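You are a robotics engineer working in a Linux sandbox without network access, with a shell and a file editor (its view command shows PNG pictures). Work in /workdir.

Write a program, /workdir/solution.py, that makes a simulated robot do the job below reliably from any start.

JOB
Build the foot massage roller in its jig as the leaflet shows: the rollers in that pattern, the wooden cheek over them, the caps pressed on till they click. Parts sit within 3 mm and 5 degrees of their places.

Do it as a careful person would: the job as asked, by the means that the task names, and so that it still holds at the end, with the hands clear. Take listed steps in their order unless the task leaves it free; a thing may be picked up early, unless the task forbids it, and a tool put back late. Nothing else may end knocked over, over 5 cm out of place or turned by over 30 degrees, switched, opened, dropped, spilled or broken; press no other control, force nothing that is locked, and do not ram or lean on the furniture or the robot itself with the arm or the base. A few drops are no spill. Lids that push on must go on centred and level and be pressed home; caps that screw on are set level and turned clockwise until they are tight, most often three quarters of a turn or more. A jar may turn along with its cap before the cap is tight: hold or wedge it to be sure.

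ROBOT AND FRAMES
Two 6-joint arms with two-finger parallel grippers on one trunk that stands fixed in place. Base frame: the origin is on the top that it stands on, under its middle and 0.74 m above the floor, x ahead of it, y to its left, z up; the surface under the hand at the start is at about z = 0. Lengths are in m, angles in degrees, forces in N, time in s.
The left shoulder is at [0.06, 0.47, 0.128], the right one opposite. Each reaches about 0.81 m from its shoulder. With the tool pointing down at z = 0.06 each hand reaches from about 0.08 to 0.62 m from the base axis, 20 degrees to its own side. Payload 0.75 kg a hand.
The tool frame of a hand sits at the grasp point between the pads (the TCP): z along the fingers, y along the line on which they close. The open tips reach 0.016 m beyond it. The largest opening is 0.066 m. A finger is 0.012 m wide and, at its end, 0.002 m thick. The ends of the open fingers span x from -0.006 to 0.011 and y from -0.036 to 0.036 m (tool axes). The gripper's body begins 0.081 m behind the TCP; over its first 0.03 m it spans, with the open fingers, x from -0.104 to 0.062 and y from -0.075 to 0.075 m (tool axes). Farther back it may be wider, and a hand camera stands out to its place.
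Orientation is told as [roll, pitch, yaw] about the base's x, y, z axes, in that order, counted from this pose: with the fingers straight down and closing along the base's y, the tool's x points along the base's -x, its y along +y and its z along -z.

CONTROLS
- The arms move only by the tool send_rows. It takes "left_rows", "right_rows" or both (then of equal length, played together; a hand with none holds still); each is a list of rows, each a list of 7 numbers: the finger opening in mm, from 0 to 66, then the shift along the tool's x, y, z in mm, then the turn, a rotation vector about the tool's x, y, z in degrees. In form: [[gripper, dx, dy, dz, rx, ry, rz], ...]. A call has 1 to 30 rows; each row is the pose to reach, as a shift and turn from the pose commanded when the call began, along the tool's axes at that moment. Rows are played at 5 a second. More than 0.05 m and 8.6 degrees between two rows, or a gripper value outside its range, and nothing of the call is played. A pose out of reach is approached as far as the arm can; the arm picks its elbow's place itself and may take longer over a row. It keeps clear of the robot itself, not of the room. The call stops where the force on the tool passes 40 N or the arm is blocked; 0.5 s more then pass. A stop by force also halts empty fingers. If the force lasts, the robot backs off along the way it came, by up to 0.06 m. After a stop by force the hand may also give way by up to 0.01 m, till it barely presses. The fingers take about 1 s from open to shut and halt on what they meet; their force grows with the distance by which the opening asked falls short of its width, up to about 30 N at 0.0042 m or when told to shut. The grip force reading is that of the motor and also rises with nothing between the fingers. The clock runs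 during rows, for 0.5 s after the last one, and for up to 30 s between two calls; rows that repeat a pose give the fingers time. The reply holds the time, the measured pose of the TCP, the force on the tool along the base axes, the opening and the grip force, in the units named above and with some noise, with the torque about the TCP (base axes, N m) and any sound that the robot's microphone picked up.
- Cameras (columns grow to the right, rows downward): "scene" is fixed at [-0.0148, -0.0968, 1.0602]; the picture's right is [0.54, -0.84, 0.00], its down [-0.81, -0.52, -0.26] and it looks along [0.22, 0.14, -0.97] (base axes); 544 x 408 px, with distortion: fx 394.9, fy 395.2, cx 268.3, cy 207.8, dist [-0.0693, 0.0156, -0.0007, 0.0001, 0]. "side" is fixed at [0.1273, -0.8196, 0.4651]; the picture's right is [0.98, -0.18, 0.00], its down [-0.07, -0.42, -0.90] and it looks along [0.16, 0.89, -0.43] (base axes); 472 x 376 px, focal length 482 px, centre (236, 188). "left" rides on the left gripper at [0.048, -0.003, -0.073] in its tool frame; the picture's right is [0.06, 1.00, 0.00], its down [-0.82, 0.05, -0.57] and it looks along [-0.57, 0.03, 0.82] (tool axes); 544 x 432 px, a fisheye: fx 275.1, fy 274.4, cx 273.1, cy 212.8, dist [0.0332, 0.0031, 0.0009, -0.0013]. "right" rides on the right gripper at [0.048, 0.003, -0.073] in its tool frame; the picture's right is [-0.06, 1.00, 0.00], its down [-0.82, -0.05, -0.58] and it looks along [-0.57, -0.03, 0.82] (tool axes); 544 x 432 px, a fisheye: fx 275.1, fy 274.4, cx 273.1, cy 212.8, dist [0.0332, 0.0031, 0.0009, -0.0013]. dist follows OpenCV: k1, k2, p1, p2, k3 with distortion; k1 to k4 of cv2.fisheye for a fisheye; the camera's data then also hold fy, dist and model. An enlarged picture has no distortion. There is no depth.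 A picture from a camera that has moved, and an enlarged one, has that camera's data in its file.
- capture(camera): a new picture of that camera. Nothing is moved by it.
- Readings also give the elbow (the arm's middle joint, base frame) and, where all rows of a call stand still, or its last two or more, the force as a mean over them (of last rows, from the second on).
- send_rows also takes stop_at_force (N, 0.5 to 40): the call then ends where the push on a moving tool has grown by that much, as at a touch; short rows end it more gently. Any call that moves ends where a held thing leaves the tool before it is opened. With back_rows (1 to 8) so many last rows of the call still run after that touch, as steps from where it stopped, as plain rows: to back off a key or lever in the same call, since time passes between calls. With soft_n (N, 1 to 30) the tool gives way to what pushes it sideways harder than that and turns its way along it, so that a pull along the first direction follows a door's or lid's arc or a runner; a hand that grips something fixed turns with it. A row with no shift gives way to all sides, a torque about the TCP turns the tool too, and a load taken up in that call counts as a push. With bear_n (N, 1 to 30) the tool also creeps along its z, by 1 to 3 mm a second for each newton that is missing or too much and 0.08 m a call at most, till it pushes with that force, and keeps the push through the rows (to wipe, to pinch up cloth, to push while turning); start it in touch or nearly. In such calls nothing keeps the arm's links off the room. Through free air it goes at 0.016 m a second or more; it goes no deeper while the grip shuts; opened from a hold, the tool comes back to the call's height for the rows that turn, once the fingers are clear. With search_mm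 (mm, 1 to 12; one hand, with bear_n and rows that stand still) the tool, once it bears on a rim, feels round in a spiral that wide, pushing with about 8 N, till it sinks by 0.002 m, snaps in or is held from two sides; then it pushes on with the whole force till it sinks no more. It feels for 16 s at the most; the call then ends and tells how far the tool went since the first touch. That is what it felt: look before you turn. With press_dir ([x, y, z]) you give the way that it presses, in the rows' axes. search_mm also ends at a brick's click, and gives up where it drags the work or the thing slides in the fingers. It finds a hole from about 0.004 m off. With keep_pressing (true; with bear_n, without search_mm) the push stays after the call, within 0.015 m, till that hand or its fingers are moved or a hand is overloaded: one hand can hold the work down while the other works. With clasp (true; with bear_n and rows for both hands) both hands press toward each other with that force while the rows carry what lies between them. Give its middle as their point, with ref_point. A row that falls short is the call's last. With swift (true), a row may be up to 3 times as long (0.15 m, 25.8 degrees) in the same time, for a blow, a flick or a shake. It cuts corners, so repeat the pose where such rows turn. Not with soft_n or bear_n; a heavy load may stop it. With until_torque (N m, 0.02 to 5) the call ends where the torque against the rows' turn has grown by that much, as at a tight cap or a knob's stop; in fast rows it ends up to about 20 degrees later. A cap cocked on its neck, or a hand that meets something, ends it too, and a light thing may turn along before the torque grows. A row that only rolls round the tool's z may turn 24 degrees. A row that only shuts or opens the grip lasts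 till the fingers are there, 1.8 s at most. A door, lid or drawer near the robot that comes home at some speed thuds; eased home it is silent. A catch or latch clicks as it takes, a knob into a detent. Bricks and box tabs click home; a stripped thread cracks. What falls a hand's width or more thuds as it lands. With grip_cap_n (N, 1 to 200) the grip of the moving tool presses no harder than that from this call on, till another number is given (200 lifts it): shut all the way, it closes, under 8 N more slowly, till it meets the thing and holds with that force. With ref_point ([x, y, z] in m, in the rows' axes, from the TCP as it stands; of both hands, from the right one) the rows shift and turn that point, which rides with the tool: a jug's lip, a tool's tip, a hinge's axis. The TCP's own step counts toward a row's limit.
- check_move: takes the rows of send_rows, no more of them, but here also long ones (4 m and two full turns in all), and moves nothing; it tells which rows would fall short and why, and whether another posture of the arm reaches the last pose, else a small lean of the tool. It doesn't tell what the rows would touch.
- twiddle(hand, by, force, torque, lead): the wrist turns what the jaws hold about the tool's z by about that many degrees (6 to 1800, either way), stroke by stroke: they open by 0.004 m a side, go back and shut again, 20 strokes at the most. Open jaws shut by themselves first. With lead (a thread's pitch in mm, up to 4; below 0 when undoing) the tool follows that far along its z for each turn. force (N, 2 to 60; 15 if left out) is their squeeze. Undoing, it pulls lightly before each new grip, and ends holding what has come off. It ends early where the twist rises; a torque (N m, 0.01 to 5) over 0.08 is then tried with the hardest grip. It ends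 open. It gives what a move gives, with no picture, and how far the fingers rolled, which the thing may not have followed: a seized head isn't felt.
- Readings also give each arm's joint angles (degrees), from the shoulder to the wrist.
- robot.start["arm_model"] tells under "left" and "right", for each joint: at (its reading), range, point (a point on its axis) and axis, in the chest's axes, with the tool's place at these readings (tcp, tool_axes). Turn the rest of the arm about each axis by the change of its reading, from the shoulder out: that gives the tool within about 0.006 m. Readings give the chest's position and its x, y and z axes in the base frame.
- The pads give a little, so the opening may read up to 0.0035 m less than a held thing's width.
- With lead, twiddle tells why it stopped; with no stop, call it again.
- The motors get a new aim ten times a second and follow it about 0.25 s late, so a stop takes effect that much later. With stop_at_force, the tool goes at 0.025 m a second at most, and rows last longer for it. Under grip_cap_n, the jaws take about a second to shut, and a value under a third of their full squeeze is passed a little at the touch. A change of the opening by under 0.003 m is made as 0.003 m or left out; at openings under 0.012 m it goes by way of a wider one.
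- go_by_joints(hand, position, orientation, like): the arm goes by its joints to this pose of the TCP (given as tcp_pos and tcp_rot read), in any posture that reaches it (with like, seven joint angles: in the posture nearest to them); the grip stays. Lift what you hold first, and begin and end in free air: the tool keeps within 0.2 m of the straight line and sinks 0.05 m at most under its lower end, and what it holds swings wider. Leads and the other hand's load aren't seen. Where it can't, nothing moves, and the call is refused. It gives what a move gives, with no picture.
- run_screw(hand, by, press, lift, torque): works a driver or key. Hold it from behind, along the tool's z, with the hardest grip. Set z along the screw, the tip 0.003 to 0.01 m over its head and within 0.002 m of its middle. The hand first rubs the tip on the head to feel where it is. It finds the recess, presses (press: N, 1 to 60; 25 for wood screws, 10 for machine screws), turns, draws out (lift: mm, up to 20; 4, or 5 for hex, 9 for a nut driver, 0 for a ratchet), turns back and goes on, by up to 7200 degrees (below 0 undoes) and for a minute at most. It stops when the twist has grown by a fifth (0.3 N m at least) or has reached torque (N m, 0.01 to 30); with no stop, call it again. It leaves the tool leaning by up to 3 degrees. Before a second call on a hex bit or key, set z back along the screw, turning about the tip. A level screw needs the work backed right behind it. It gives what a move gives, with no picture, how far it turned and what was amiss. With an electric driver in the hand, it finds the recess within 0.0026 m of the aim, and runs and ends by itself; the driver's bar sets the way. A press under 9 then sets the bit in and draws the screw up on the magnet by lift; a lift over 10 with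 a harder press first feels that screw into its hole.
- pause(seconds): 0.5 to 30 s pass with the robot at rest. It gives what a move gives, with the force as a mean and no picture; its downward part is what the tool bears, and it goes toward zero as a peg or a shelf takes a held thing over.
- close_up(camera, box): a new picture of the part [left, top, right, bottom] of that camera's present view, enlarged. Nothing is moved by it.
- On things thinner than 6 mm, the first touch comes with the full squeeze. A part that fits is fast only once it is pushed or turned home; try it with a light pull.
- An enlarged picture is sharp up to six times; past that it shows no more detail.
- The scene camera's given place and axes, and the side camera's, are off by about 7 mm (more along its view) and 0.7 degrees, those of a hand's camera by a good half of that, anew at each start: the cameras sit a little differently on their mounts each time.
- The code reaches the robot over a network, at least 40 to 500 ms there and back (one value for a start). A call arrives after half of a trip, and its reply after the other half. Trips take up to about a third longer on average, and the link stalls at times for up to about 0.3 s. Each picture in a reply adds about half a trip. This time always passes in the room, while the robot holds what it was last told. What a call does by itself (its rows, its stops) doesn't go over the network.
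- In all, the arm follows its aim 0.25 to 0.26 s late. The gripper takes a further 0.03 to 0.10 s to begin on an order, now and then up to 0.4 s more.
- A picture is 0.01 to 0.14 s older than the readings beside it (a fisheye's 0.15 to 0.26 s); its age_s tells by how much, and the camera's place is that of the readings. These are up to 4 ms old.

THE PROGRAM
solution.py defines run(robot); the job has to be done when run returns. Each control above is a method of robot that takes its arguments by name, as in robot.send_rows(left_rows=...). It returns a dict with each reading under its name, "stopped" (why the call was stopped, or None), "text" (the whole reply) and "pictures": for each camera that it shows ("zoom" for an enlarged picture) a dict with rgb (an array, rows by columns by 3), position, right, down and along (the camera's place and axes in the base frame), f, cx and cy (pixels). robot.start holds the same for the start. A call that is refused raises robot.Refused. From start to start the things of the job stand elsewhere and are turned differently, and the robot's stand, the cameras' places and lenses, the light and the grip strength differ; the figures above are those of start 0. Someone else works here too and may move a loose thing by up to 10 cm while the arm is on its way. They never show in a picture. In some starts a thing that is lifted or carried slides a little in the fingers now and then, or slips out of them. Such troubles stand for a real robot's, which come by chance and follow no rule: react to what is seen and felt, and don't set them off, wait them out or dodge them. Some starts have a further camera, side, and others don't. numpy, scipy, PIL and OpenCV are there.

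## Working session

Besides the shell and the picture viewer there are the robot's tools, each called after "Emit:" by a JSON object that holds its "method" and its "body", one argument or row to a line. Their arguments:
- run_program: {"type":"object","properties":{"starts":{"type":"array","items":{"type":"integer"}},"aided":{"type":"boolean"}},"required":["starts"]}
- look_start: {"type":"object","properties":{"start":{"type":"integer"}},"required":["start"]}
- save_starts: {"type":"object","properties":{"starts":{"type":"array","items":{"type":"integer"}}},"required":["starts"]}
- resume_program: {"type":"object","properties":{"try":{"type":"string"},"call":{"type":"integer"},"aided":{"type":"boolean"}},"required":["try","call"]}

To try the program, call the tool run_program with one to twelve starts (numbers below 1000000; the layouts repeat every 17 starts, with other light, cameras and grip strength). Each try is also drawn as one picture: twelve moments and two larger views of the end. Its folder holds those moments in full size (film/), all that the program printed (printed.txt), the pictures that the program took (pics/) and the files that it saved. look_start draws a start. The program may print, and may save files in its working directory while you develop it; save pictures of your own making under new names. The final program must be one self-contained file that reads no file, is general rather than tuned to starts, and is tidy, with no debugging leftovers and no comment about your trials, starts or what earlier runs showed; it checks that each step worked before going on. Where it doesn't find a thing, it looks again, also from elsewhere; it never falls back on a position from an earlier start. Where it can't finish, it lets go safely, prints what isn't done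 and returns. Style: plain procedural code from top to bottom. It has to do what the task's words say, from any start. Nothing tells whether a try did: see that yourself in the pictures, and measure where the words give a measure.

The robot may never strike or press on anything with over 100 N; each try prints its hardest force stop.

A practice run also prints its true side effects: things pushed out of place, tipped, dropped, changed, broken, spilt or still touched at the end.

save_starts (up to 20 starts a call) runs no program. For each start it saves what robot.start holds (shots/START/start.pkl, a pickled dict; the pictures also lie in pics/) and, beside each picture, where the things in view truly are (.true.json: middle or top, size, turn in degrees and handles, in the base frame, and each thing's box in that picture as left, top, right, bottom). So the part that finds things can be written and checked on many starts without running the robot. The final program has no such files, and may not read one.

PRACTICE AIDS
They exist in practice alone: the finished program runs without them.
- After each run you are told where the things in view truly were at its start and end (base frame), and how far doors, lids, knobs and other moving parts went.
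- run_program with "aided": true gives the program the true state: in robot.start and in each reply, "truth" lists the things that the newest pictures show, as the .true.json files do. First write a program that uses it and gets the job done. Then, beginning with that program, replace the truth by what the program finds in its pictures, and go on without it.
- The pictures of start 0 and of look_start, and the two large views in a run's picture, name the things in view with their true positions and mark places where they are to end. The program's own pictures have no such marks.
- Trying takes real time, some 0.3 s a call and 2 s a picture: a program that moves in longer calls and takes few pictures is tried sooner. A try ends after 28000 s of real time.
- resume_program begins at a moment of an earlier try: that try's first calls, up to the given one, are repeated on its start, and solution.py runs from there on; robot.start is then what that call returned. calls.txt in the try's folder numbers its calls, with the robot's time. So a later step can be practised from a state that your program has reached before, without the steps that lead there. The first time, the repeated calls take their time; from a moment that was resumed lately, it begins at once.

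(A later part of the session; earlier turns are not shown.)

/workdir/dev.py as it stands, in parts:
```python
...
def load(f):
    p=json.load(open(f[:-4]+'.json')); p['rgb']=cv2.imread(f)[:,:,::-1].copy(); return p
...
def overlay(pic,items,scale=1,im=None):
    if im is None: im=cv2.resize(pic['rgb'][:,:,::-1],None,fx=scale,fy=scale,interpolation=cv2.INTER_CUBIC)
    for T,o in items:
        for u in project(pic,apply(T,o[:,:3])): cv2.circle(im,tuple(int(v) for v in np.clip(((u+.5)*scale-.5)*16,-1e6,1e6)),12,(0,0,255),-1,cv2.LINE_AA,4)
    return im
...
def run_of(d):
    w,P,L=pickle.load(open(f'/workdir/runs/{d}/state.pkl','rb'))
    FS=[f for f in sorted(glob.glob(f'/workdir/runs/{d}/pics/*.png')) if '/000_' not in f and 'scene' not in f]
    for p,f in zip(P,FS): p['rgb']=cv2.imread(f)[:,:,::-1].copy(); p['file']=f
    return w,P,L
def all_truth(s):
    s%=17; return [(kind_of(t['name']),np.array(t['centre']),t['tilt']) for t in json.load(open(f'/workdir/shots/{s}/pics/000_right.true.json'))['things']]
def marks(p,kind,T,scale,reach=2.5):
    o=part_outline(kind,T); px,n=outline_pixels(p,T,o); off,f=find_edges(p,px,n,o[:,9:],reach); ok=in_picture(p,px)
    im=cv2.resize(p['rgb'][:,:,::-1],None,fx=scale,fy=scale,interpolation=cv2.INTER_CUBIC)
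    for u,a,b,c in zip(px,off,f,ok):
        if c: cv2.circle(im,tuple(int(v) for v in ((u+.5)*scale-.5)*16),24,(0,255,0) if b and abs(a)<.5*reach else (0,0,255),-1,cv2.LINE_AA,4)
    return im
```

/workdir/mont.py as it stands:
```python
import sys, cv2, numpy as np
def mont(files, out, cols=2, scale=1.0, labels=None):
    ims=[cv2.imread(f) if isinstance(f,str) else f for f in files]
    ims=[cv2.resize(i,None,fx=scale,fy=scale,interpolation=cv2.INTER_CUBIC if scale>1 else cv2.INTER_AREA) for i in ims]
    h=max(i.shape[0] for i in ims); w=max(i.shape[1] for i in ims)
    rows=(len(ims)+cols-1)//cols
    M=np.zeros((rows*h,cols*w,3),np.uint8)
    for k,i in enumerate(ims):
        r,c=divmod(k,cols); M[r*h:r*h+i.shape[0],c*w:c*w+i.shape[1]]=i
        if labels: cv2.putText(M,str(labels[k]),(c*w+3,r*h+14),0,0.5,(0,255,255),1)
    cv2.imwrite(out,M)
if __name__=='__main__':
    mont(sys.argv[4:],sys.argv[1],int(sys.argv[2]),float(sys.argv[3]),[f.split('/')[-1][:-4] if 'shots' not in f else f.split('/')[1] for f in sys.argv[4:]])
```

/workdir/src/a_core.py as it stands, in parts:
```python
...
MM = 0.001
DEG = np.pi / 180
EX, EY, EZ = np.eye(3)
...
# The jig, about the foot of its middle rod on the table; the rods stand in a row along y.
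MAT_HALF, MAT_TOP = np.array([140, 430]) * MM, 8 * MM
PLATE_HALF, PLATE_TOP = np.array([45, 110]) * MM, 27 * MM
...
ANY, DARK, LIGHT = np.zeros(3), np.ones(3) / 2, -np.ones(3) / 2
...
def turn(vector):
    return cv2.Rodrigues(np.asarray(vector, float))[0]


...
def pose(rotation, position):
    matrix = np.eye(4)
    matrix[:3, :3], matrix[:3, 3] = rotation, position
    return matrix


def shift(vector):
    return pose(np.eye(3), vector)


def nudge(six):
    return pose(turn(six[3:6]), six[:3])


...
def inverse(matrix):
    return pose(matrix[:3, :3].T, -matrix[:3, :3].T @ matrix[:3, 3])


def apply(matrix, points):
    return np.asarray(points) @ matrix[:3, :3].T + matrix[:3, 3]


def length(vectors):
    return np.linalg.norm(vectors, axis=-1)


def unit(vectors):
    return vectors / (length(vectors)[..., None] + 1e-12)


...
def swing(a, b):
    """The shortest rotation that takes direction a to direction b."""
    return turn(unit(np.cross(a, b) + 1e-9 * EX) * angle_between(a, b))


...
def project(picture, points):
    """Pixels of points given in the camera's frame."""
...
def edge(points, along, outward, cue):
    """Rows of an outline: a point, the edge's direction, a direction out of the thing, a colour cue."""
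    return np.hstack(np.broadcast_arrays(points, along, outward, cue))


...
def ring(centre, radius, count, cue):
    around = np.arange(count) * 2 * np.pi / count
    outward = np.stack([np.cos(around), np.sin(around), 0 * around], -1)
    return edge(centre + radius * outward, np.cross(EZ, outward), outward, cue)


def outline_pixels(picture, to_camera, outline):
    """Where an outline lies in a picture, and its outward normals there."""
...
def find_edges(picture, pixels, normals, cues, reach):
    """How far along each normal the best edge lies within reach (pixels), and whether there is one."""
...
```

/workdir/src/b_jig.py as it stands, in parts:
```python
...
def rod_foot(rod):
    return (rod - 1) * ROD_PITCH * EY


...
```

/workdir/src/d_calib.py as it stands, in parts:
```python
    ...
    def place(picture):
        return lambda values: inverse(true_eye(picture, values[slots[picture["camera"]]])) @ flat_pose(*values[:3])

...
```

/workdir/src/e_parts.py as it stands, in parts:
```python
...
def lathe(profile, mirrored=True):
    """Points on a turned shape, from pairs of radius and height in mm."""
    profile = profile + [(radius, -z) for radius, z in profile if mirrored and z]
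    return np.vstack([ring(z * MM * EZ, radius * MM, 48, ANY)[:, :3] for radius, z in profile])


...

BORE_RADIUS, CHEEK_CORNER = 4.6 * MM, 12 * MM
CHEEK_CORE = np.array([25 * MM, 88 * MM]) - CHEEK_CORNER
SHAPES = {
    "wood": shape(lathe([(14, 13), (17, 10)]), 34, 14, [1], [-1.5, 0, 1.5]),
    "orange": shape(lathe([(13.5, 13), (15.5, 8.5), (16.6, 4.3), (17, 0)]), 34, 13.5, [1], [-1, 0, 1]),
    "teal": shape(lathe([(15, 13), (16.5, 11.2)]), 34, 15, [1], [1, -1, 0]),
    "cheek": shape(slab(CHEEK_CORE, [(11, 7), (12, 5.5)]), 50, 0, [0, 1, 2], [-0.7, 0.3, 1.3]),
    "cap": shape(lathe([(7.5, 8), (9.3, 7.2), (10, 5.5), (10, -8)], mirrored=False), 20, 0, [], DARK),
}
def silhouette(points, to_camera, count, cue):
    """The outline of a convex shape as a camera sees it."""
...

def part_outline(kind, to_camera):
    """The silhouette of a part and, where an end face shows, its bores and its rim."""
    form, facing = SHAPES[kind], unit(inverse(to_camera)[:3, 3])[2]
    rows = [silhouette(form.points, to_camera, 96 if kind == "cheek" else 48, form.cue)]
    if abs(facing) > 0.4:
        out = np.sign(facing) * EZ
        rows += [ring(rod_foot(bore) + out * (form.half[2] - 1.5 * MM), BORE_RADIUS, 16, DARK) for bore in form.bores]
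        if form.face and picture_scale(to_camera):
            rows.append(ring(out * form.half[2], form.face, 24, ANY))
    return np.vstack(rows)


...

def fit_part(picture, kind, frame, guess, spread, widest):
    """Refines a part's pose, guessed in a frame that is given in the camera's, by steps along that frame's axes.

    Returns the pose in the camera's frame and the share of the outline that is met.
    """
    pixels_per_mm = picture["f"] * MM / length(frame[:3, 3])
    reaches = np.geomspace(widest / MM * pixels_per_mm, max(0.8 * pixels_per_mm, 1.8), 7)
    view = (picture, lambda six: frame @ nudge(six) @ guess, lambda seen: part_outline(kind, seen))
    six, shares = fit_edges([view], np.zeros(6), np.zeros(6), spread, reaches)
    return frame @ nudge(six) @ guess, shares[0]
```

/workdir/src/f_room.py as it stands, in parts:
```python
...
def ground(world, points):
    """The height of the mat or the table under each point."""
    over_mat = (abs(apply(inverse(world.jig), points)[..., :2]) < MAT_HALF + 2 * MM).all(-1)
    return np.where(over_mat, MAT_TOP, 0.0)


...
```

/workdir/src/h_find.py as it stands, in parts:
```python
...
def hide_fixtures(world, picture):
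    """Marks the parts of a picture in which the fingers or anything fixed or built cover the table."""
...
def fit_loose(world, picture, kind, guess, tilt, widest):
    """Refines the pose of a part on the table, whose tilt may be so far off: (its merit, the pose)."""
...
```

```bash
cd /workdir; python3 - <<'E'
import re,glob,numpy as np
for f in sorted(glob.glob('runs/010*/log.txt')):
    if '116' in f or '106' in f: continue
    kind=None; s=''
    for l in open(f):
        v=[float(x) for x in re.findall(r'-?\d+\.\d*|nan',l)]
        if 'SLOT' in l: kind=l.split()[2]; s+='\n  ' if kind=='cap' else ''
        if kind!='cap': continue
        if ' grasp ' in l and 'no grasp' not in l: s+='%s lean %.0f '%(l.split()[2][0],np.degrees(np.arctan2(-v[8],-v[10])))
        if 'gripped' in l: s+='z%.0f '%v[5]
        if 'in hand' in l: s+='| %.2f x%.1f z%.1f t%.0f '%(v[1],v[2],v[4],v[6])
        if 'entered' in l: s+='E(%.1f %.1f %.1f) '%tuple(v[1:4])
        if 'press' in l: s+='P%s '%l.split()[2]
        for k in('snap','set down','STOP','gave up','no grasp','failed'):
            if k in l: s+=k+' '
    print(f[9:17],s[:900])
E
```

```text
start102 
  r lean 10 z11 | 0.88 x-0.3 z-0.2 t0 | 0.94 x-0.1 z0.3 t0 E(0.3 -0.1 -8.9) P6 snap P13 P20 
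  r lean -45 r lean 20 z13 | 0.94 x-0.3 z-0.4 t0 | 0.91 x-0.1 z0.3 t1 E(0.2 0.2 -8.4) snap P6 P13 
  r lean -45 l lean 40 z13 | 0.97 x-2.8 z-1.0 t0 set down 
  l lean -0 z10 | 0.94 x-1.2 z-1.2 t0 | 0.97 x0.2 z0.2 t1 E(0.1 1.0 -6.9) snap P6 P13 
start103 
  r lean -0 z9 | 0.82 x1.4 z-1.0 t-3 set down 
  r lean -15 STOP failed 
  r lean -30 STOP gave up 
  r lean -15 z12 | 0.97 x0.4 z1.7 t-6 | 0.97 x0.2 z0.1 t-1 E(-0.4 0.7 -8.8) snap P6 P13 
  r lean 0 z9 | 0.85 x-0.0 z0.4 t-1 | 0.85 x0.8 z-1.1 t1 E(-0.5 -0.2 -6.3) snap P6 P13 
  r lean -30 STOP failed 
  r lean 40 STOP gave up 
  r lean -15 STOP gave up 
  r lean -30 STOP gave up 
  r lean 40 STOP gave up 
  r lean -30 STOP gave up 
  r lean -15 STOP gave up 
  r lean 40 STOP gave up 
  r lean -30 STOP gave up 
  r lean 40 STOP gave up 
start104 
  r lean -45 r lean 0 z9 | 0.88 x1.4 z-0.2 t0 | 0.97 x1.3 z-1.4 t1 E(-1.3 -0.6 -7.3) snap P6 P13 
  r lean 0 z10 | 0.86 x1.8 z-3.0 t-9 set down 
  r lean 0 z11 | 0.80 x0.6 z-1.2 t-4 | 0.88 x1.4 z-1.5 t2 E(-1.2 -1.2 -5.1) snap P6 P13 
  l lean 20 z14 | 1.00 x-2.8 z-1.9 t1 | 0.91 x0.4 z-0.1 t1 E(0.3 -0.0 -8.0) P6 snap P13 P20 
start107 
  r lean 0 z10 | 0.94 x0.1 z-0.9 t1 | 0.91 x1.5 z-0.9 t1 E(-0.7 -1.6 -7.1) snap P6 P13 
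  r lean 10 z12 | 1.00 x-1.4 z-1.4 t0 | 0.89 x0.4 z-0.4 t0 E(-0.1 -0.1 -8.3) P6 snap P13 P20 
  r lean 20 z13 | 1.00 x-0.1 z1.0 t1 | 0.89 x0.3 z-0.4 t0 E(0.4 0.0 -7.8) P6 snap P13 P20 
start109 
  r lean 10 z12 | 0.89 x-0.1 z-0.1 t0 | 0.92 x0.3 z0.2 t1 E(0.2 0.2 -8.6) snap P6 P13 
  r lean 20 z12 | 0.94 x0.5 z-1.4 t1 set down 
  r lean 20 z12 | 1.00 x-0.1 z-2.3 t1 set down 
  l lean 20 z13 | 0.94 x0.8 z-0.4 t0 | 0.85 x0.3 z-0.1 t0 E(0.5 0.2 -8.2) snap P6 P13 
  l lean -0 z10 | 0.88 x0.6 z-0.3 t1 | 0.84 x-0.1 z-0.3 t0 E(0.3 0.4 -8.5) snap P6 P13 
start113 
  r lean 20 z11 | 0.97 x-0.3 z-2.0 t1 set down 
  r lean 10 z12 | 1.00 x-0.1 z-0.2 t1 | 0.91 x1.4 z-1.6 t0 E(-0.9 -1.1 -7.2) snap P6 P13 
  r lean 20 z11 | 0.97 x-1.0 z0.6 t1 | 0.82 x2.5 z-2.9 t-0 E(-1.9 -2.8 -5.7) P6 snap P13 P20 
  l lean -0 z11 | 0.97 x-0.6 z-0.6 t0 | 0.94 x-0.1 z0.0 t-0 E(0.5 0.2 -7.2) snap P6 P13 
start114 
  r lean 20 z13 | 0.97 x-1.0 z-0.8 t1 | 0.91 x2.0 z-1.7 t-2 E(-1.8 -2.1 -7.2) P6 snap P13 P20 
  r lean 30 z14 | 0.97 x-0.2 z-1.6 t-0 | 0.82 x0.3 z0.3 t0 E(0.2 0.4 -8.5) snap P6 P13 
  r lean 45 z12 STOP | 0.97 x-0.8 z-1.6 t-1 | 0.76 x0.0 z0.1 t-0 E(0.2 0.4 -6.5) P6 P13 snap P20 P27 
start115 
  r lean 10 z12 | 0.94 x-0.6 z-1.2 t1 | 0.94 x0.1 z0.0 t0 E(-0.2 -0.1 -8.4) snap P6 P13 
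  r lean -55 gave up 
  r lean -55 gave up 
  r lean 20 z13 | 0.94 x-0.8 z-0.5 t0 | 0.83 x0.0 z-0.0 t0 E(0.4 0.3 -5.8) P6 snap P13 P20 
  r lean -55 gave up 
  r lean -55 r lean 40 r lean -55 r lean 30 gave up 
  r lean -55 r lean 30 gave up 
  r lean -55 r lean 30 r lean 40 r lean -55 gave up 
  r lean -55 gave up 
  r lean 40 r lean 45 STOP failed 
  r lean -55 gave up 
  r lean -55 gave up 
  r lean -55 r lean 30 r lean 40 r lean -55 gave up 
  r lean 40 r lean -55 gave up 
```

```bash
cd /workdir; python3 - <<'E'
import re
def sub(f,a,b,n=1):
    s=open(f).read(); assert s.count(a)>=1,(f,a); open(f,'w').write(s.replace(a,b) if n==0 else s.replace(a,b,n))
sub('src/a_core.py','MAT_HALF, MAT_TOP = np.array([140, 430]) * MM, 8 * MM','MAT_MIDDLE, MAT_HALF, MAT_TOP = np.array([10, 0]) * MM, np.array([135, 430]) * MM, 8 * MM')
sub('src/f_room.py','over_mat = (abs(apply(inverse(world.jig), points)[..., :2]) < MAT_HALF + 2 * MM).all(-1)','over_mat = (abs(apply(inverse(world.jig), points)[..., :2] - MAT_MIDDLE) < MAT_HALF + 1 * MM).all(-1)')
s=open('src/e_parts.py').read()
i=s.index('def part_outline'); j=s.index('def fit_part')
s=s[:i]+'''def part_outline(kind, to_camera, sharp):
    """The silhouette of a part and the bores and the rim that face the camera; in a sharp picture a cap's groove."""
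    form, eye = SHAPES[kind], inverse(to_camera)[:3, 3]
    rows = [silhouette(form.points, to_camera, 96 if kind == "cheek" else 48, form.cue)]
    facing = unit(eye)[2]
    if abs(facing) > 0.4:
        out = np.sign(facing) * EZ
        rows += [ring(rod_foot(bore) + out * (form.half[2] - 1.5 * MM), BORE_RADIUS, 16, DARK) for bore in form.bores]
        if form.face and length(eye) < 0.17:
            rows.append(ring(out * form.half[2], form.face, 24, ANY))
    if kind == "cap" and facing < -0.4:
        rows.append(ring(-CAP_BORE_DEPTH * EZ, CAP_BORE_RADIUS, 16, DARK))
    if kind == "cap" and sharp:
        groove = ring(CAP_GROOVE * EZ, form.width / 2, 36, DARK)
        groove = groove[(groove[:, 6:9] * unit(eye - groove[:, :3])).sum(1) > 0.45]
        rows += [edge(groove[:, :3] + 0.2 * MM * out, groove[:, 3:6], out, DARK) for out in (EZ, -EZ)]
    return np.vstack(rows)


'''+s[j:]
s=s.replace('lambda seen: part_outline(kind, seen))','lambda seen: part_outline(kind, seen, pixels_per_mm > 4))')
s=s.replace('BORE_RADIUS, CHEEK_CORNER = 4.6 * MM, 12 * MM\n','BORE_RADIUS, CHEEK_CORNER = 4.6 * MM, 12 * MM\nCAP_BORE_RADIUS, CAP_BORE_DEPTH, CAP_GROOVE = 4.2 * MM, 6 * MM, 3 * MM\n')
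open('src/e_parts.py','w').write(s)
sub('dev.py','o=part_outline(kind,T);',"o=part_outline(kind,T,p['f']*MM/length(T[:3,3])>4);")
E
cat > t42.py <<'E'
from dev import *
import dev
C=[]
for d,ts in(('010_start106',(816,829,846,857,879,890,774,945)),('010_start115',(712,)),('010_start116',(718,730,609))):
    w,P,L=run_of(d)
    for p in P:
        if p.get('loose',[0])[0]=='cap' and int(p['t']) in ts:
            p.pop('hidden',None); pl=p['loose'][1]; best=(0,)
            lying=int(p['t']) not in(774,945,609)
            for yaw in (np.arange(0,360,30)*DEG if lying else [0]):
                g=pose(turn(yaw*EZ)@turn((86 if lying else 0)*DEG*EX),np.zeros(3)); c=pl[:3,3]; s=unit(p['eye'][:3,3]-c); c=c+s/s[2]*((.01 if lying else ground(w,c)+.008)-c[2])
                T,sh=fit_part(p,'cap',inverse(p['eye'])@shift(c),g,np.array([6*MM,6*MM,3*MM,12*DEG,12*DEG,20*DEG]),7*MM)
                best=max(best,(sh,T),key=lambda b:b[0])
            W=p['eye']@best[1]; print(d,p['t'],round(best[0],2),W[:3,3]/MM,W[:3,2]); C.append((p,best[1]))
pickle.dump([({k:v for k,v in p.items() if k!='arm'},T) for p,T in C],open('caps.pkl','wb'))
ims=[]
for p,T in C:
    q=dict(p); q['rgb']=(255*(p['rgb']/255.)**.55).astype(np.uint8); im=overlay(q,[(T,part_outline('cap',T,True))],1.5); c=(project(p,T[:3,3])*1.5).astype(int).clip(180,816-180); ims.append(im[c[1]-180:c[1]+180,c[0]-180:c[0]+180])
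cv2.imwrite('v/a.png',np.vstack([np.hstack(ims[i:i+4]) for i in range(0,12,4)]))
E
python3 t42.py
```

```text
010_start106 774.7 0.96 [ 318.19  -259.611   15.23 ] [ 0.01  -0.004  1.   ]
010_start106 816.7 0.76 [ 407.79  -215.898    8.895] [-0.988 -0.154  0.015]
010_start106 829.5 0.85 [ 413.97  -214.612    7.931] [0.979 0.177 0.106]
010_start106 846.1 1.0 [ 414.299 -216.331    8.074] [0.981 0.17  0.089]
010_start106 857.6 0.83 [ 413.17  -216.28     8.061] [0.982 0.187 0.025]
010_start106 879.3 0.86 [ 415.921 -216.286    8.6  ] [0.983 0.174 0.064]
010_start106 890.7 1.0 [ 415.167 -214.894    7.951] [0.984 0.154 0.091]
010_start106 945.1 0.95 [  63.208 -191.191   12.657] [0.014 0.046 0.999]
010_start115 712.6 0.97 [ 162.786 -268.647    7.974] [-0.996 -0.027  0.085]
010_start116 609.6 0.9 [ 328.488 -434.958   16.483] [0.036 0.003 0.999]
010_start116 718.9 0.92 [ 464.066 -360.937   11.281] [ 0.987 -0.131  0.089]
010_start116 730.7 0.85 [ 464.999 -363.077   11.608] [ 0.985 -0.125  0.12 ]
```

View /workdir/v/a.png

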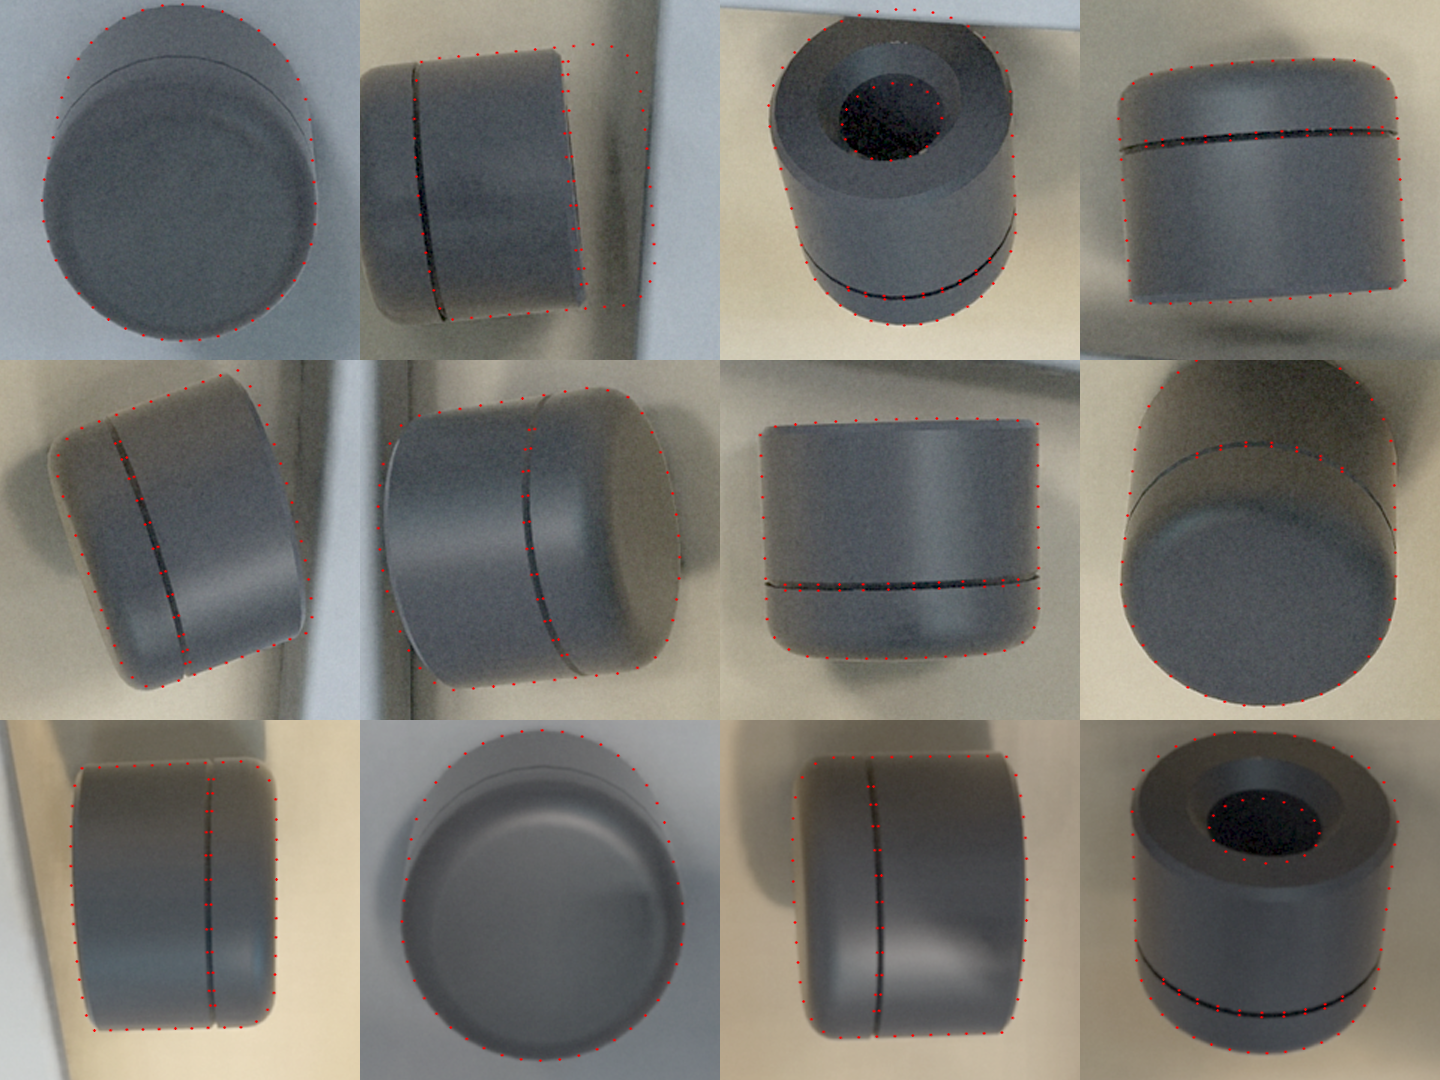

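```bash
cd /workdir; cat > t43.py <<'E'
from dev import *
import dev
C=pickle.load(open('caps.pkl','rb')); C=[c for i,c in enumerate(C) if i!=1]
def prof(rho,c,H=8): return [(10-rho+rho*np.sin(a),H-rho+rho*np.cos(a)) for a in np.linspace(0,np.pi/2,4)]+[(10,-H+c),(10-c,-H)]
def cost(rho=3,c=.8,g=3,bd=6.8,br=4.3,H=8):
    SHAPES['cap'].points=lathe(prof(rho,c,H),False); dev.CAP_GROOVE=g*MM; dev.CAP_BORE_DEPTH=bd*MM; dev.CAP_BORE_RADIUS=br*MM; e=[];z=[]
    for p,T in C:
        T2,s=fit_part(p,'cap',T,np.eye(4),np.repeat([4*MM,8*DEG],3),1.2*MM)
        o=part_outline('cap',T2,True); px,n=outline_pixels(p,T2,o); k=p['f']*MM/length(T2[:3,3]); off,f=find_edges(p,px,n,o[:,9:],.8*k)
        e.append(np.mean(np.where(f,np.minimum(abs(off)/k,.4),.4)))
    return round(np.mean(e),4)
base=dict(rho=3,c=.8,g=3,bd=6.8,br=4.3,H=8)
for k,vs in dict(rho=(2,2.5,3,3.5,4),c=(.3,.6,.9,1.2),g=(2.6,2.8,3,3.2,3.4),bd=(6,6.4,6.8,7.2),br=(4,4.3,4.6),H=(7.8,8,8.2)).items():
    r=[(cost(**{**base,k:v}),v) for v in vs]; print(k,r); base[k]=min(r)[1]
E
python3 t43.py | sed 's/np.float64//g'
```

```text
rho [((0.0856), 2), ((0.0943), 2.5), ((0.1068), 3), ((0.117), 3.5), ((0.1293), 4)]
c [((0.0914), 0.3), ((0.0855), 0.6), ((0.0874), 0.9), ((0.0924), 1.2)]
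g [((0.0819), 2.6), ((0.0772), 2.8), ((0.0855), 3), ((0.1078), 3.2), ((0.1281), 3.4)]
bd [((0.0843), 6), ((0.078), 6.4), ((0.0772), 6.8), ((0.0834), 7.2)]
br [((0.0812), 4), ((0.0772), 4.3), ((0.0831), 4.6)]
H [((0.0935), 7.8), ((0.0772), 8), ((0.0946), 8.2)]
```

```bash
cd /workdir; cat >> t43.py <<'E'
E
sed -i 's/^def prof(rho,c,H=8): .*/def prof(rho,c,H=8): return [(10-rho[0]+rho[0]*np.sin(a),H-rho[1]+rho[1]*np.cos(a)) for a in np.linspace(0,np.pi\/2,4)]+[(10,-H+c),(10-c,-H)]/; s/^base=.*/base=dict(rho=3,c=.6,g=2.8,bd=6.7,br=4.3,H=8)/; s/^for k,vs in .*/for k,vs in dict(rho=[(a,b) for a in (1.5,2,2.5,3) for b in (1.5,2,2.5,3)],g=(2.7,2.8,2.9),c=(.5,.7)).items():/' t43.py; python3 t43.py | sed 's/np.float64//g'
```

```text
rho [((0.0855), (1.5, 1.5)), ((0.0795), (1.5, 2)), ((0.0776), (1.5, 2.5)), ((0.0794), (1.5, 3)), ((0.0817), (2, 1.5)), ((0.0763), (2, 2)), ((0.0744), (2, 2.5)), ((0.0809), (2, 3)), ((0.0808), (2.5, 1.5)), ((0.0749), (2.5, 2)), ((0.0791), (2.5, 2.5)), ((0.0856), (2.5, 3)), ((0.0789), (3, 1.5)), ((0.0769), (3, 2)), ((0.0817), (3, 2.5)), ((0.0912), (3, 3))]
g [((0.0782), 2.7), ((0.0744), 2.8), ((0.0777), 2.9)]
c [((0.0758), 0.5), ((0.0761), 0.7)]
```

```bash
cd /workdir; cat > ed.py <<'E'
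def sub(f,a,b):
    f='/workdir/src/'+f; s=open(f).read(); assert s.count(a)==1,(f,a,s.count(a)); open(f,'w').write(s.replace(a,b))
def fn(f,name,new):
    """replace a whole top-level function"""
    import re
    f='/workdir/src/'+f; s=open(f).read(); m=re.search(r'^def %s\(.*?(?=\n\n\n|\n*\Z)'%name,s,re.S|re.M); assert m,name
    s=s[:m.start()]+new.strip('\n')+s[m.end():]; open(f,'w').write(re.sub(r'\n{4,}','\n\n\n',s))
E
python3 - <<'E'
from ed import *
sub('e_parts.py','lathe([(7.5, 8), (9.3, 7.2), (10, 5.5), (10, -8)], mirrored=False)','lathe([(7.8, 8), (9.3, 7.4), (10, 5.6), (10, -7.4), (9.4, -8)], mirrored=False)')
sub('e_parts.py','= 4.2 * MM, 6 * MM, 3 * MM','= 4.3 * MM, 6.7 * MM, 2.8 * MM')
fn('h_find.py','examine','''
def resting(world, picture, kind, rotation, spot):
    """The poses in which a part, so turned, rests on the mat or the table along the line of sight to a spot."""
    sight, poses = picture["eye"][:3, 3] - spot, []
    for floor in (MAT_TOP, 0.0):
        middle = spot + sight / sight[2] * (floor - (SHAPES[kind].points @ rotation[2]).min() - spot[2])
        if floor in ground(world, ring(middle, 6 * MM, 8, ANY)[:, :3]):
            poses.append(pose(rotation, middle))
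    return poses


def examine(world, picture, kind, place, hopeless=0.0, enough=0.95):
    """The pose near a place, standing, leaning or lying, that explains the picture best: (its merit, the pose)."""
    spot, guesses = place[:3, 3], []
    if place[2, 2] < np.cos(2 * DEG):
        guesses.append((place, 6 * DEG, 4 * MM))
    for upright in resting(world, picture, kind, swing(place[:3, 2], EZ) @ place[:3, :3], spot):
        guesses += [(upright, 0.05 * DEG, 7 * MM), (upright, 0.05 * DEG, 3 * MM)]
        if np.ptp(ground(world, apply(upright, SHAPES[kind].points * 1.15))) > 0:
            guesses.append((upright, (4 if kind == "cheek" else 14) * DEG, 7 * MM))
    if kind != "cheek":
        guesses += [(lying, 12 * DEG, 7 * MM) for yaw in np.arange(0, 360, 45) * DEG
                    for lying in resting(world, picture, kind, turn(yaw * EZ) @ turn(85 * DEG * EX), spot)]
    if kind == "cap":
        guesses += [(upset, 0.05 * DEG, 7 * MM) for upset in resting(world, picture, kind, turn(np.pi * EX), spot)]
    best = (0.0, place)
    for tried, guess in enumerate(guesses):
        best = max(best, fit_loose(world, picture, kind, *guess), key=lambda fit: fit[0])
        if best[0] > enough or (tried and best[0] < hopeless):
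            return best
    found = best[1]
    guesses = [(found, 0.05 * DEG if abs(found[2, 2]) > np.cos(1 * DEG) else 4 * DEG, 2.5 * MM)]
    if kind == "cap" and abs(found[2, 2]) < 0.5:
        guesses += [(found @ shift(along * MM * EZ) @ nudge([0, 0, 0, *flip * found[2, :3]]), 8 * DEG, 4 * MM)
                    for along in (-6, 0, 6) for flip in (0, np.pi)]
    return max(best, *(fit_loose(world, picture, kind, *guess) for guess in guesses), key=lambda fit: fit[0])
''')
E
cat > t44.py <<'E'
from dev import *
import dev,collections
dev.note=lambda *a:0
for d in sys.argv[1:]:
    w,P,L=run_of(d); s=int(d.split('start')[1]); tr=all_truth(s); out=[]
    logs=[l for l in open(f'runs/{d}/log.txt') if ' near ' in l]; k=0
    for p in P:
        if 'loose' in p:
            kind,pl=p['loose']; old=[float(x) for x in __import__('re').findall(r'-?\d+\.\d*',logs[k])]; k+=1
            w.built=[]; p.pop('hidden',None); p['arm'].gap=p['gap']; hide_fixtures(w,p)
            t0=time.time(); m,T=examine(w,p,kind,pl)
            if kind=='cap' and (abs(T[2,2])<.99 or old[7]<.99 or m<.85) or abs(m-old[1])>.08 or length(T[:3,3]/MM-old[2:5])>2.5:
                print(d[-3:],int(p['t']),kind,'%.2f'%m,(T[:3,3]/MM).round(1),T[:3,2].round(2),' old',old[1:],'%.1fs'%(time.time()-t0))
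E
python3 t44.py 010_start106 010_start116 010_start115 010_start103 010_start113 010_start104 010_start114 2>&1 | cut -c1-170
```

```text
106 816 cap 0.67 [ 409.2 -214.9   14.4] [-0.02  0.99  0.15]  old [0.8, 407.82, -215.89, 8.68, -0.99, -0.15, 0.02] 0.6s
106 829 cap 0.87 [ 412.8 -214.8    8.7] [0.99 0.16 0.03]  old [0.77, 411.36, -214.99, 8.78, -0.99, -0.16, 0.04] 0.5s
106 846 cap 0.92 [ 414.  -216.4    8.9] [0.98 0.17 0.05]  old [0.8, 412.53, -217.52, 10.54, 0.14, -0.97, 0.2] 0.4s
106 857 cap 0.81 [ 413.4 -216.7    8.6] [0.98 0.19 0.01]  old [0.65, 411.38, -216.45, 6.5, 0.0, 0.0, 1.0] 0.3s
106 879 cap 0.83 [ 416.  -216.3    8.8] [0.98 0.17 0.04]  old [0.84, 416.01, -216.24, 9.43, 0.98, 0.17, 0.13] 0.3s
106 890 cap 0.92 [ 415.  -215.2    9. ] [0.98 0.16 0.07]  old [0.92, 415.2, -215.2, 9.21, 0.98, 0.15, 0.1] 0.3s
106 1003 cap 0.92 [181.5   3.1  18.3] [-0.55  0.83  0.07]  old [0.92, 181.81, 3.08, 17.7, -0.54, 0.84, 0.06] 0.3s
106 1030 cap 0.92 [179.7   3.9  19.5] [-0.56  0.82  0.09]  old [0.92, 179.65, 3.88, 18.42, -0.56, 0.82, 0.1] 0.3s
106 1058 cap 0.88 [179.8   2.5  18.3] [-0.57  0.82  0.08]  old [0.9, 180.72, 1.21, 17.76, 0.57, -0.82, 0.09] 0.3s
106 1080 cap 0.92 [178.2   3.5  19.5] [-0.56  0.82  0.08]  old [0.92, 178.18, 3.6, 19.36, -0.56, 0.82, 0.1] 0.3s
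116 94 wood 0.95 [ 166.  -328.3   18.7] [-0.37  0.01  0.93]  old [0.95, 168.09, -328.56, 23.41, -0.37, 0.01, 0.93] 0.0s
116 301 teal 0.75 [147.1 108.3  14.5] [-0. -0.  1.]  old [0.78, 146.69, 106.06, 19.49, -0.01, -0.01, 1.0] 0.2s
116 718 cap 0.86 [ 463.7 -361.3   11.8] [ 0.99 -0.09  0.05]  old [0.84, 462.55, -361.09, 11.56, -1.0, -0.01, 0.08] 0.3s
116 730 cap 0.92 [ 465.  -363.1   11.5] [ 0.99 -0.12  0.07]  old [0.92, 465.72, -363.12, 10.94, 0.99, -0.12, 0.07] 0.3s
116 739 cap 0.91 [ 467.7 -364.2   12. ] [ 0.99 -0.13  0.07]  old [0.9, 468.13, -364.25, 12.0, 0.99, -0.13, 0.07] 0.3s
116 788 cap 0.88 [ 190.9 -195.6   19.7] [ 0.01 -1.    0.03]  old [0.88, 190.92, -195.73, 19.89, -0.0, -1.0, 0.05] 0.3s
116 807 cap 0.87 [ 190.4 -189.5   17.3] [ 0.   -1.    0.03]  old [0.92, 190.38, -189.28, 16.6, -0.0, -1.0, 0.01] 0.3s
115 712 cap 0.92 [ 162.8 -269.6    9. ] [-1.   -0.02  0.07]  old [0.46, 165.03, -274.16, 16.63, 0.03, -1.0, -0.02] 0.3s
115 726 cap 0.91 [ 162.7 -270.2    9. ] [-1.   -0.02  0.07]  old [0.52, 165.06, -275.15, 17.77, 0.0, 0.98, 0.18] 0.3s
115 784 cap 0.91 [ 162.7 -270.1    9. ] [-1.   -0.02  0.08]  old [0.5, 165.2, -275.53, 18.0, -0.0, 0.98, 0.22] 0.3s
115 798 cap 0.91 [ 162.9 -270.3    9. ] [-1.   -0.02  0.08]  old [0.75, 164.59, -283.95, 20.34, -0.99, -0.1, 0.11] 0.3s
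115 811 cap 0.92 [ 165.6 -272.7    9.3] [-1.   -0.    0.07]  old [0.77, 165.41, -274.3, 19.43, -0.02, -1.0, 0.06] 0.3s
115 823 cap 0.91 [ 162.6 -270.     9.2] [-1.   -0.02  0.08]  old [0.67, 165.11, -278.54, 16.85, 0.0, 0.26, 0.96] 0.3s
115 837 cap 0.88 [ 163.5 -271.3    9. ] [-1.   -0.01  0.08]  old [0.65, 160.57, -274.64, 16.42, -1.0, 0.06, -0.01] 0.3s
115 851 cap 0.91 [ 162.6 -270.     9. ] [-1.   -0.02  0.08]  old [0.62, 165.0, -278.86, 16.62, -0.01, 0.23, 0.97] 0.3s
115 863 cap 0.22 [ 158.9 -283.9    7.8] [-0. -0.  1.]  old [0.21, 170.6, -279.1, 17.92, -0.99, -0.07, 0.13] 0.2s
115 883 cap 0.91 [ 162.7 -269.8    9. ] [-1.   -0.02  0.08]  old [0.69, 165.31, -278.7, 16.72, 0.02, 0.25, 0.97] 0.3s
115 890 cap 0.86 [ 162.4 -270.8    9.2] [-0.99 -0.03  0.11]  old [0.67, 166.03, -276.22, 17.54, -0.99, -0.09, 0.13] 0.3s
115 901 cap 0.92 [ 165.6 -272.5    9.7] [-1.   -0.    0.07]  old [0.75, 165.9, -273.52, 19.04, -0.04, -0.99, 0.11] 0.3s
115 913 cap 0.91 [ 162.8 -270.6    9. ] [-1.   -0.02  0.07]  old [0.55, 165.21, -275.15, 17.75, -0.0, 0.98, 0.18] 0.3s
115 927 cap 0.91 [ 162.7 -270.     9. ] [-1.   -0.02  0.08]  old [0.55, 165.13, -275.04, 17.8, -0.01, 0.98, 0.19] 0.3s
115 941 cap 0.92 [ 162.8 -271.3   10.1] [-1.   -0.01  0.07]  old [0.71, 165.34, -271.4, 19.9, -0.0, -0.98, 0.21] 0.3s
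115 959 cap 0.92 [ 164.3 -269.6    9.1] [-1.   -0.02  0.07]  old [0.73, 166.73, -270.83, 18.29, -0.0, -0.99, 0.1] 0.3s
115 983 cap 0.92 [ 162.8 -270.1    9. ] [-1.   -0.02  0.08]  old [0.57, 165.22, -275.58, 17.99, -0.01, 0.98, 0.22] 0.3s
115 998 cap 0.91 [ 162.7 -270.3    9. ] [-1.   -0.02  0.08]  old [0.48, 165.17, -275.26, 17.77, -0.0, 0.98, 0.18] 0.3s
115 1013 cap 0.92 [ 162.7 -269.9    9.1] [-1.   -0.02  0.08]  old [0.62, 165.18, -278.68, 16.62, 0.01, 0.23, 0.97] 0.3s
115 1020 cap 0.82 [ 163.1 -271.1    9.8] [-1.   -0.01  0.07]  old [0.73, 166.51, -276.24, 17.79, -0.99, -0.09, 0.14] 0.3s
115 1030 cap 0.91 [ 165.7 -272.5    9.6] [-1.   -0.    0.07]  old [0.75, 166.18, -273.47, 19.02, -0.03, -0.99, 0.12] 0.3s
115 1042 cap 0.92 [ 162.8 -270.1    9.1] [-1.   -0.02  0.08]  old [0.62, 165.49, -278.38, 17.14, 0.01, 0.3, 0.95] 0.3s
115 1056 cap 0.92 [ 162.8 -271.3   10.5] [-1.   -0.    0.08]  old [0.73, 165.58, -269.76, 19.72, -0.01, -1.0, -0.04] 0.3s
115 1067 cap 0.41 [ 162.6 -265.    11.6] [-1.   -0.05  0.08]  old [0.48, 165.32, -274.41, 17.51, -0.02, 0.99, 0.14] 0.3s
103 566 wood 0.97 [ 115.5 -175.3   19.5] [-0.43  0.01  0.9 ]  old [0.97, 116.47, -175.41, 24.24, -0.43, 0.01, 0.9] 0.0s
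103 765 cap 0.83 [ 135.3 -376.7   14.6] [-0. -0.  1.]  old [0.81, 135.25, -376.66, 14.65, -0.0, -0.0, 1.0] 0.2s
113 720 orange 0.92 [156.6 364.4  16.7] [-0.94 -0.13  0.32]  old [0.59, 157.71, 364.71, 23.79, -0.95, -0.13, 0.29] 0.2s
113 737 orange 0.69 [156.1 364.1  15.7] [-0.97 -0.13  0.19]  old [0.67, 157.35, 364.23, 22.23, -0.97, -0.13, 0.19] 0.2s
113 752 orange 0.47 [156.4 364.6  16.2] [-0.98 -0.17  0.09]  old [0.48, 163.16, 365.77, 21.28, 0.21, 0.08, 0.97] 0.2s
113 774 orange 0.69 [156.3 364.3  15.9] [-0.97 -0.13  0.2 ]  old [0.67, 157.46, 364.34, 22.21, -0.97, -0.12, 0.19] 0.2s
113 790 orange 0.41 [155.9 364.4  16. ] [-0.99 -0.08  0.09]  old [0.5, 163.68, 365.71, 21.43, 0.24, 0.08, 0.97] 0.2s
113 811 orange 0.69 [156.3 364.1  15.8] [-0.97 -0.13  0.19]  old [0.63, 157.48, 364.13, 22.15, -0.97, -0.12, 0.19] 0.2s
104 741 cap 0.87 [ 402.  -482.4   17.1] [-0.  0.  1.]  old [1.0, 402.42, -482.81, 16.99, 0.0, 0.0, 1.0] 0.2s
114 445 wood 1.00 [165.8 130.6  20.1] [-0.36  0.01  0.93]  old [0.99, 166.33, 130.79, 23.45, -0.36, 0.01, 0.93] 0.0s
```

```bash
cd /workdir; cat > t45.py <<'E'
from dev import *
import dev
dev.note=lambda *a:0; ims=[]
for d,ts in(('010_start106',(816,)),('010_start115',(863,1067)),('010_start113',(737,752,790)),('010_start116',(301,)),('010_start103',(765,))):
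    w,P,L=run_of(d)
    for p in P:
        if 'loose' in p and int(p['t']) in ts:
            kind,pl=p['loose']; w.built=[]; p.pop('hidden',None); p['arm'].gap=p['gap']; hide_fixtures(w,p)
            m,T=examine(w,p,kind,pl); q=dict(p); q['rgb']=(255*(p['rgb']/255.)**.6*np.where(p['hidden'][...,None],[1,.7,1],1)).astype(np.uint8)
            im=marks(q,kind,inverse(p['eye'])@T,1,5); c=project(p,(inverse(p['eye'])@pl)[:3,3]); cv2.circle(im,tuple(int(x) for x in c),4,(255,0,0),-1); ims.append(cv2.resize(im,(380,380)))
cv2.imwrite('v/a.png',np.vstack([np.hstack(ims[i:i+4]) for i in range(0,8,4)]))
E
python3 t45.py
```

```text
(no output)
```

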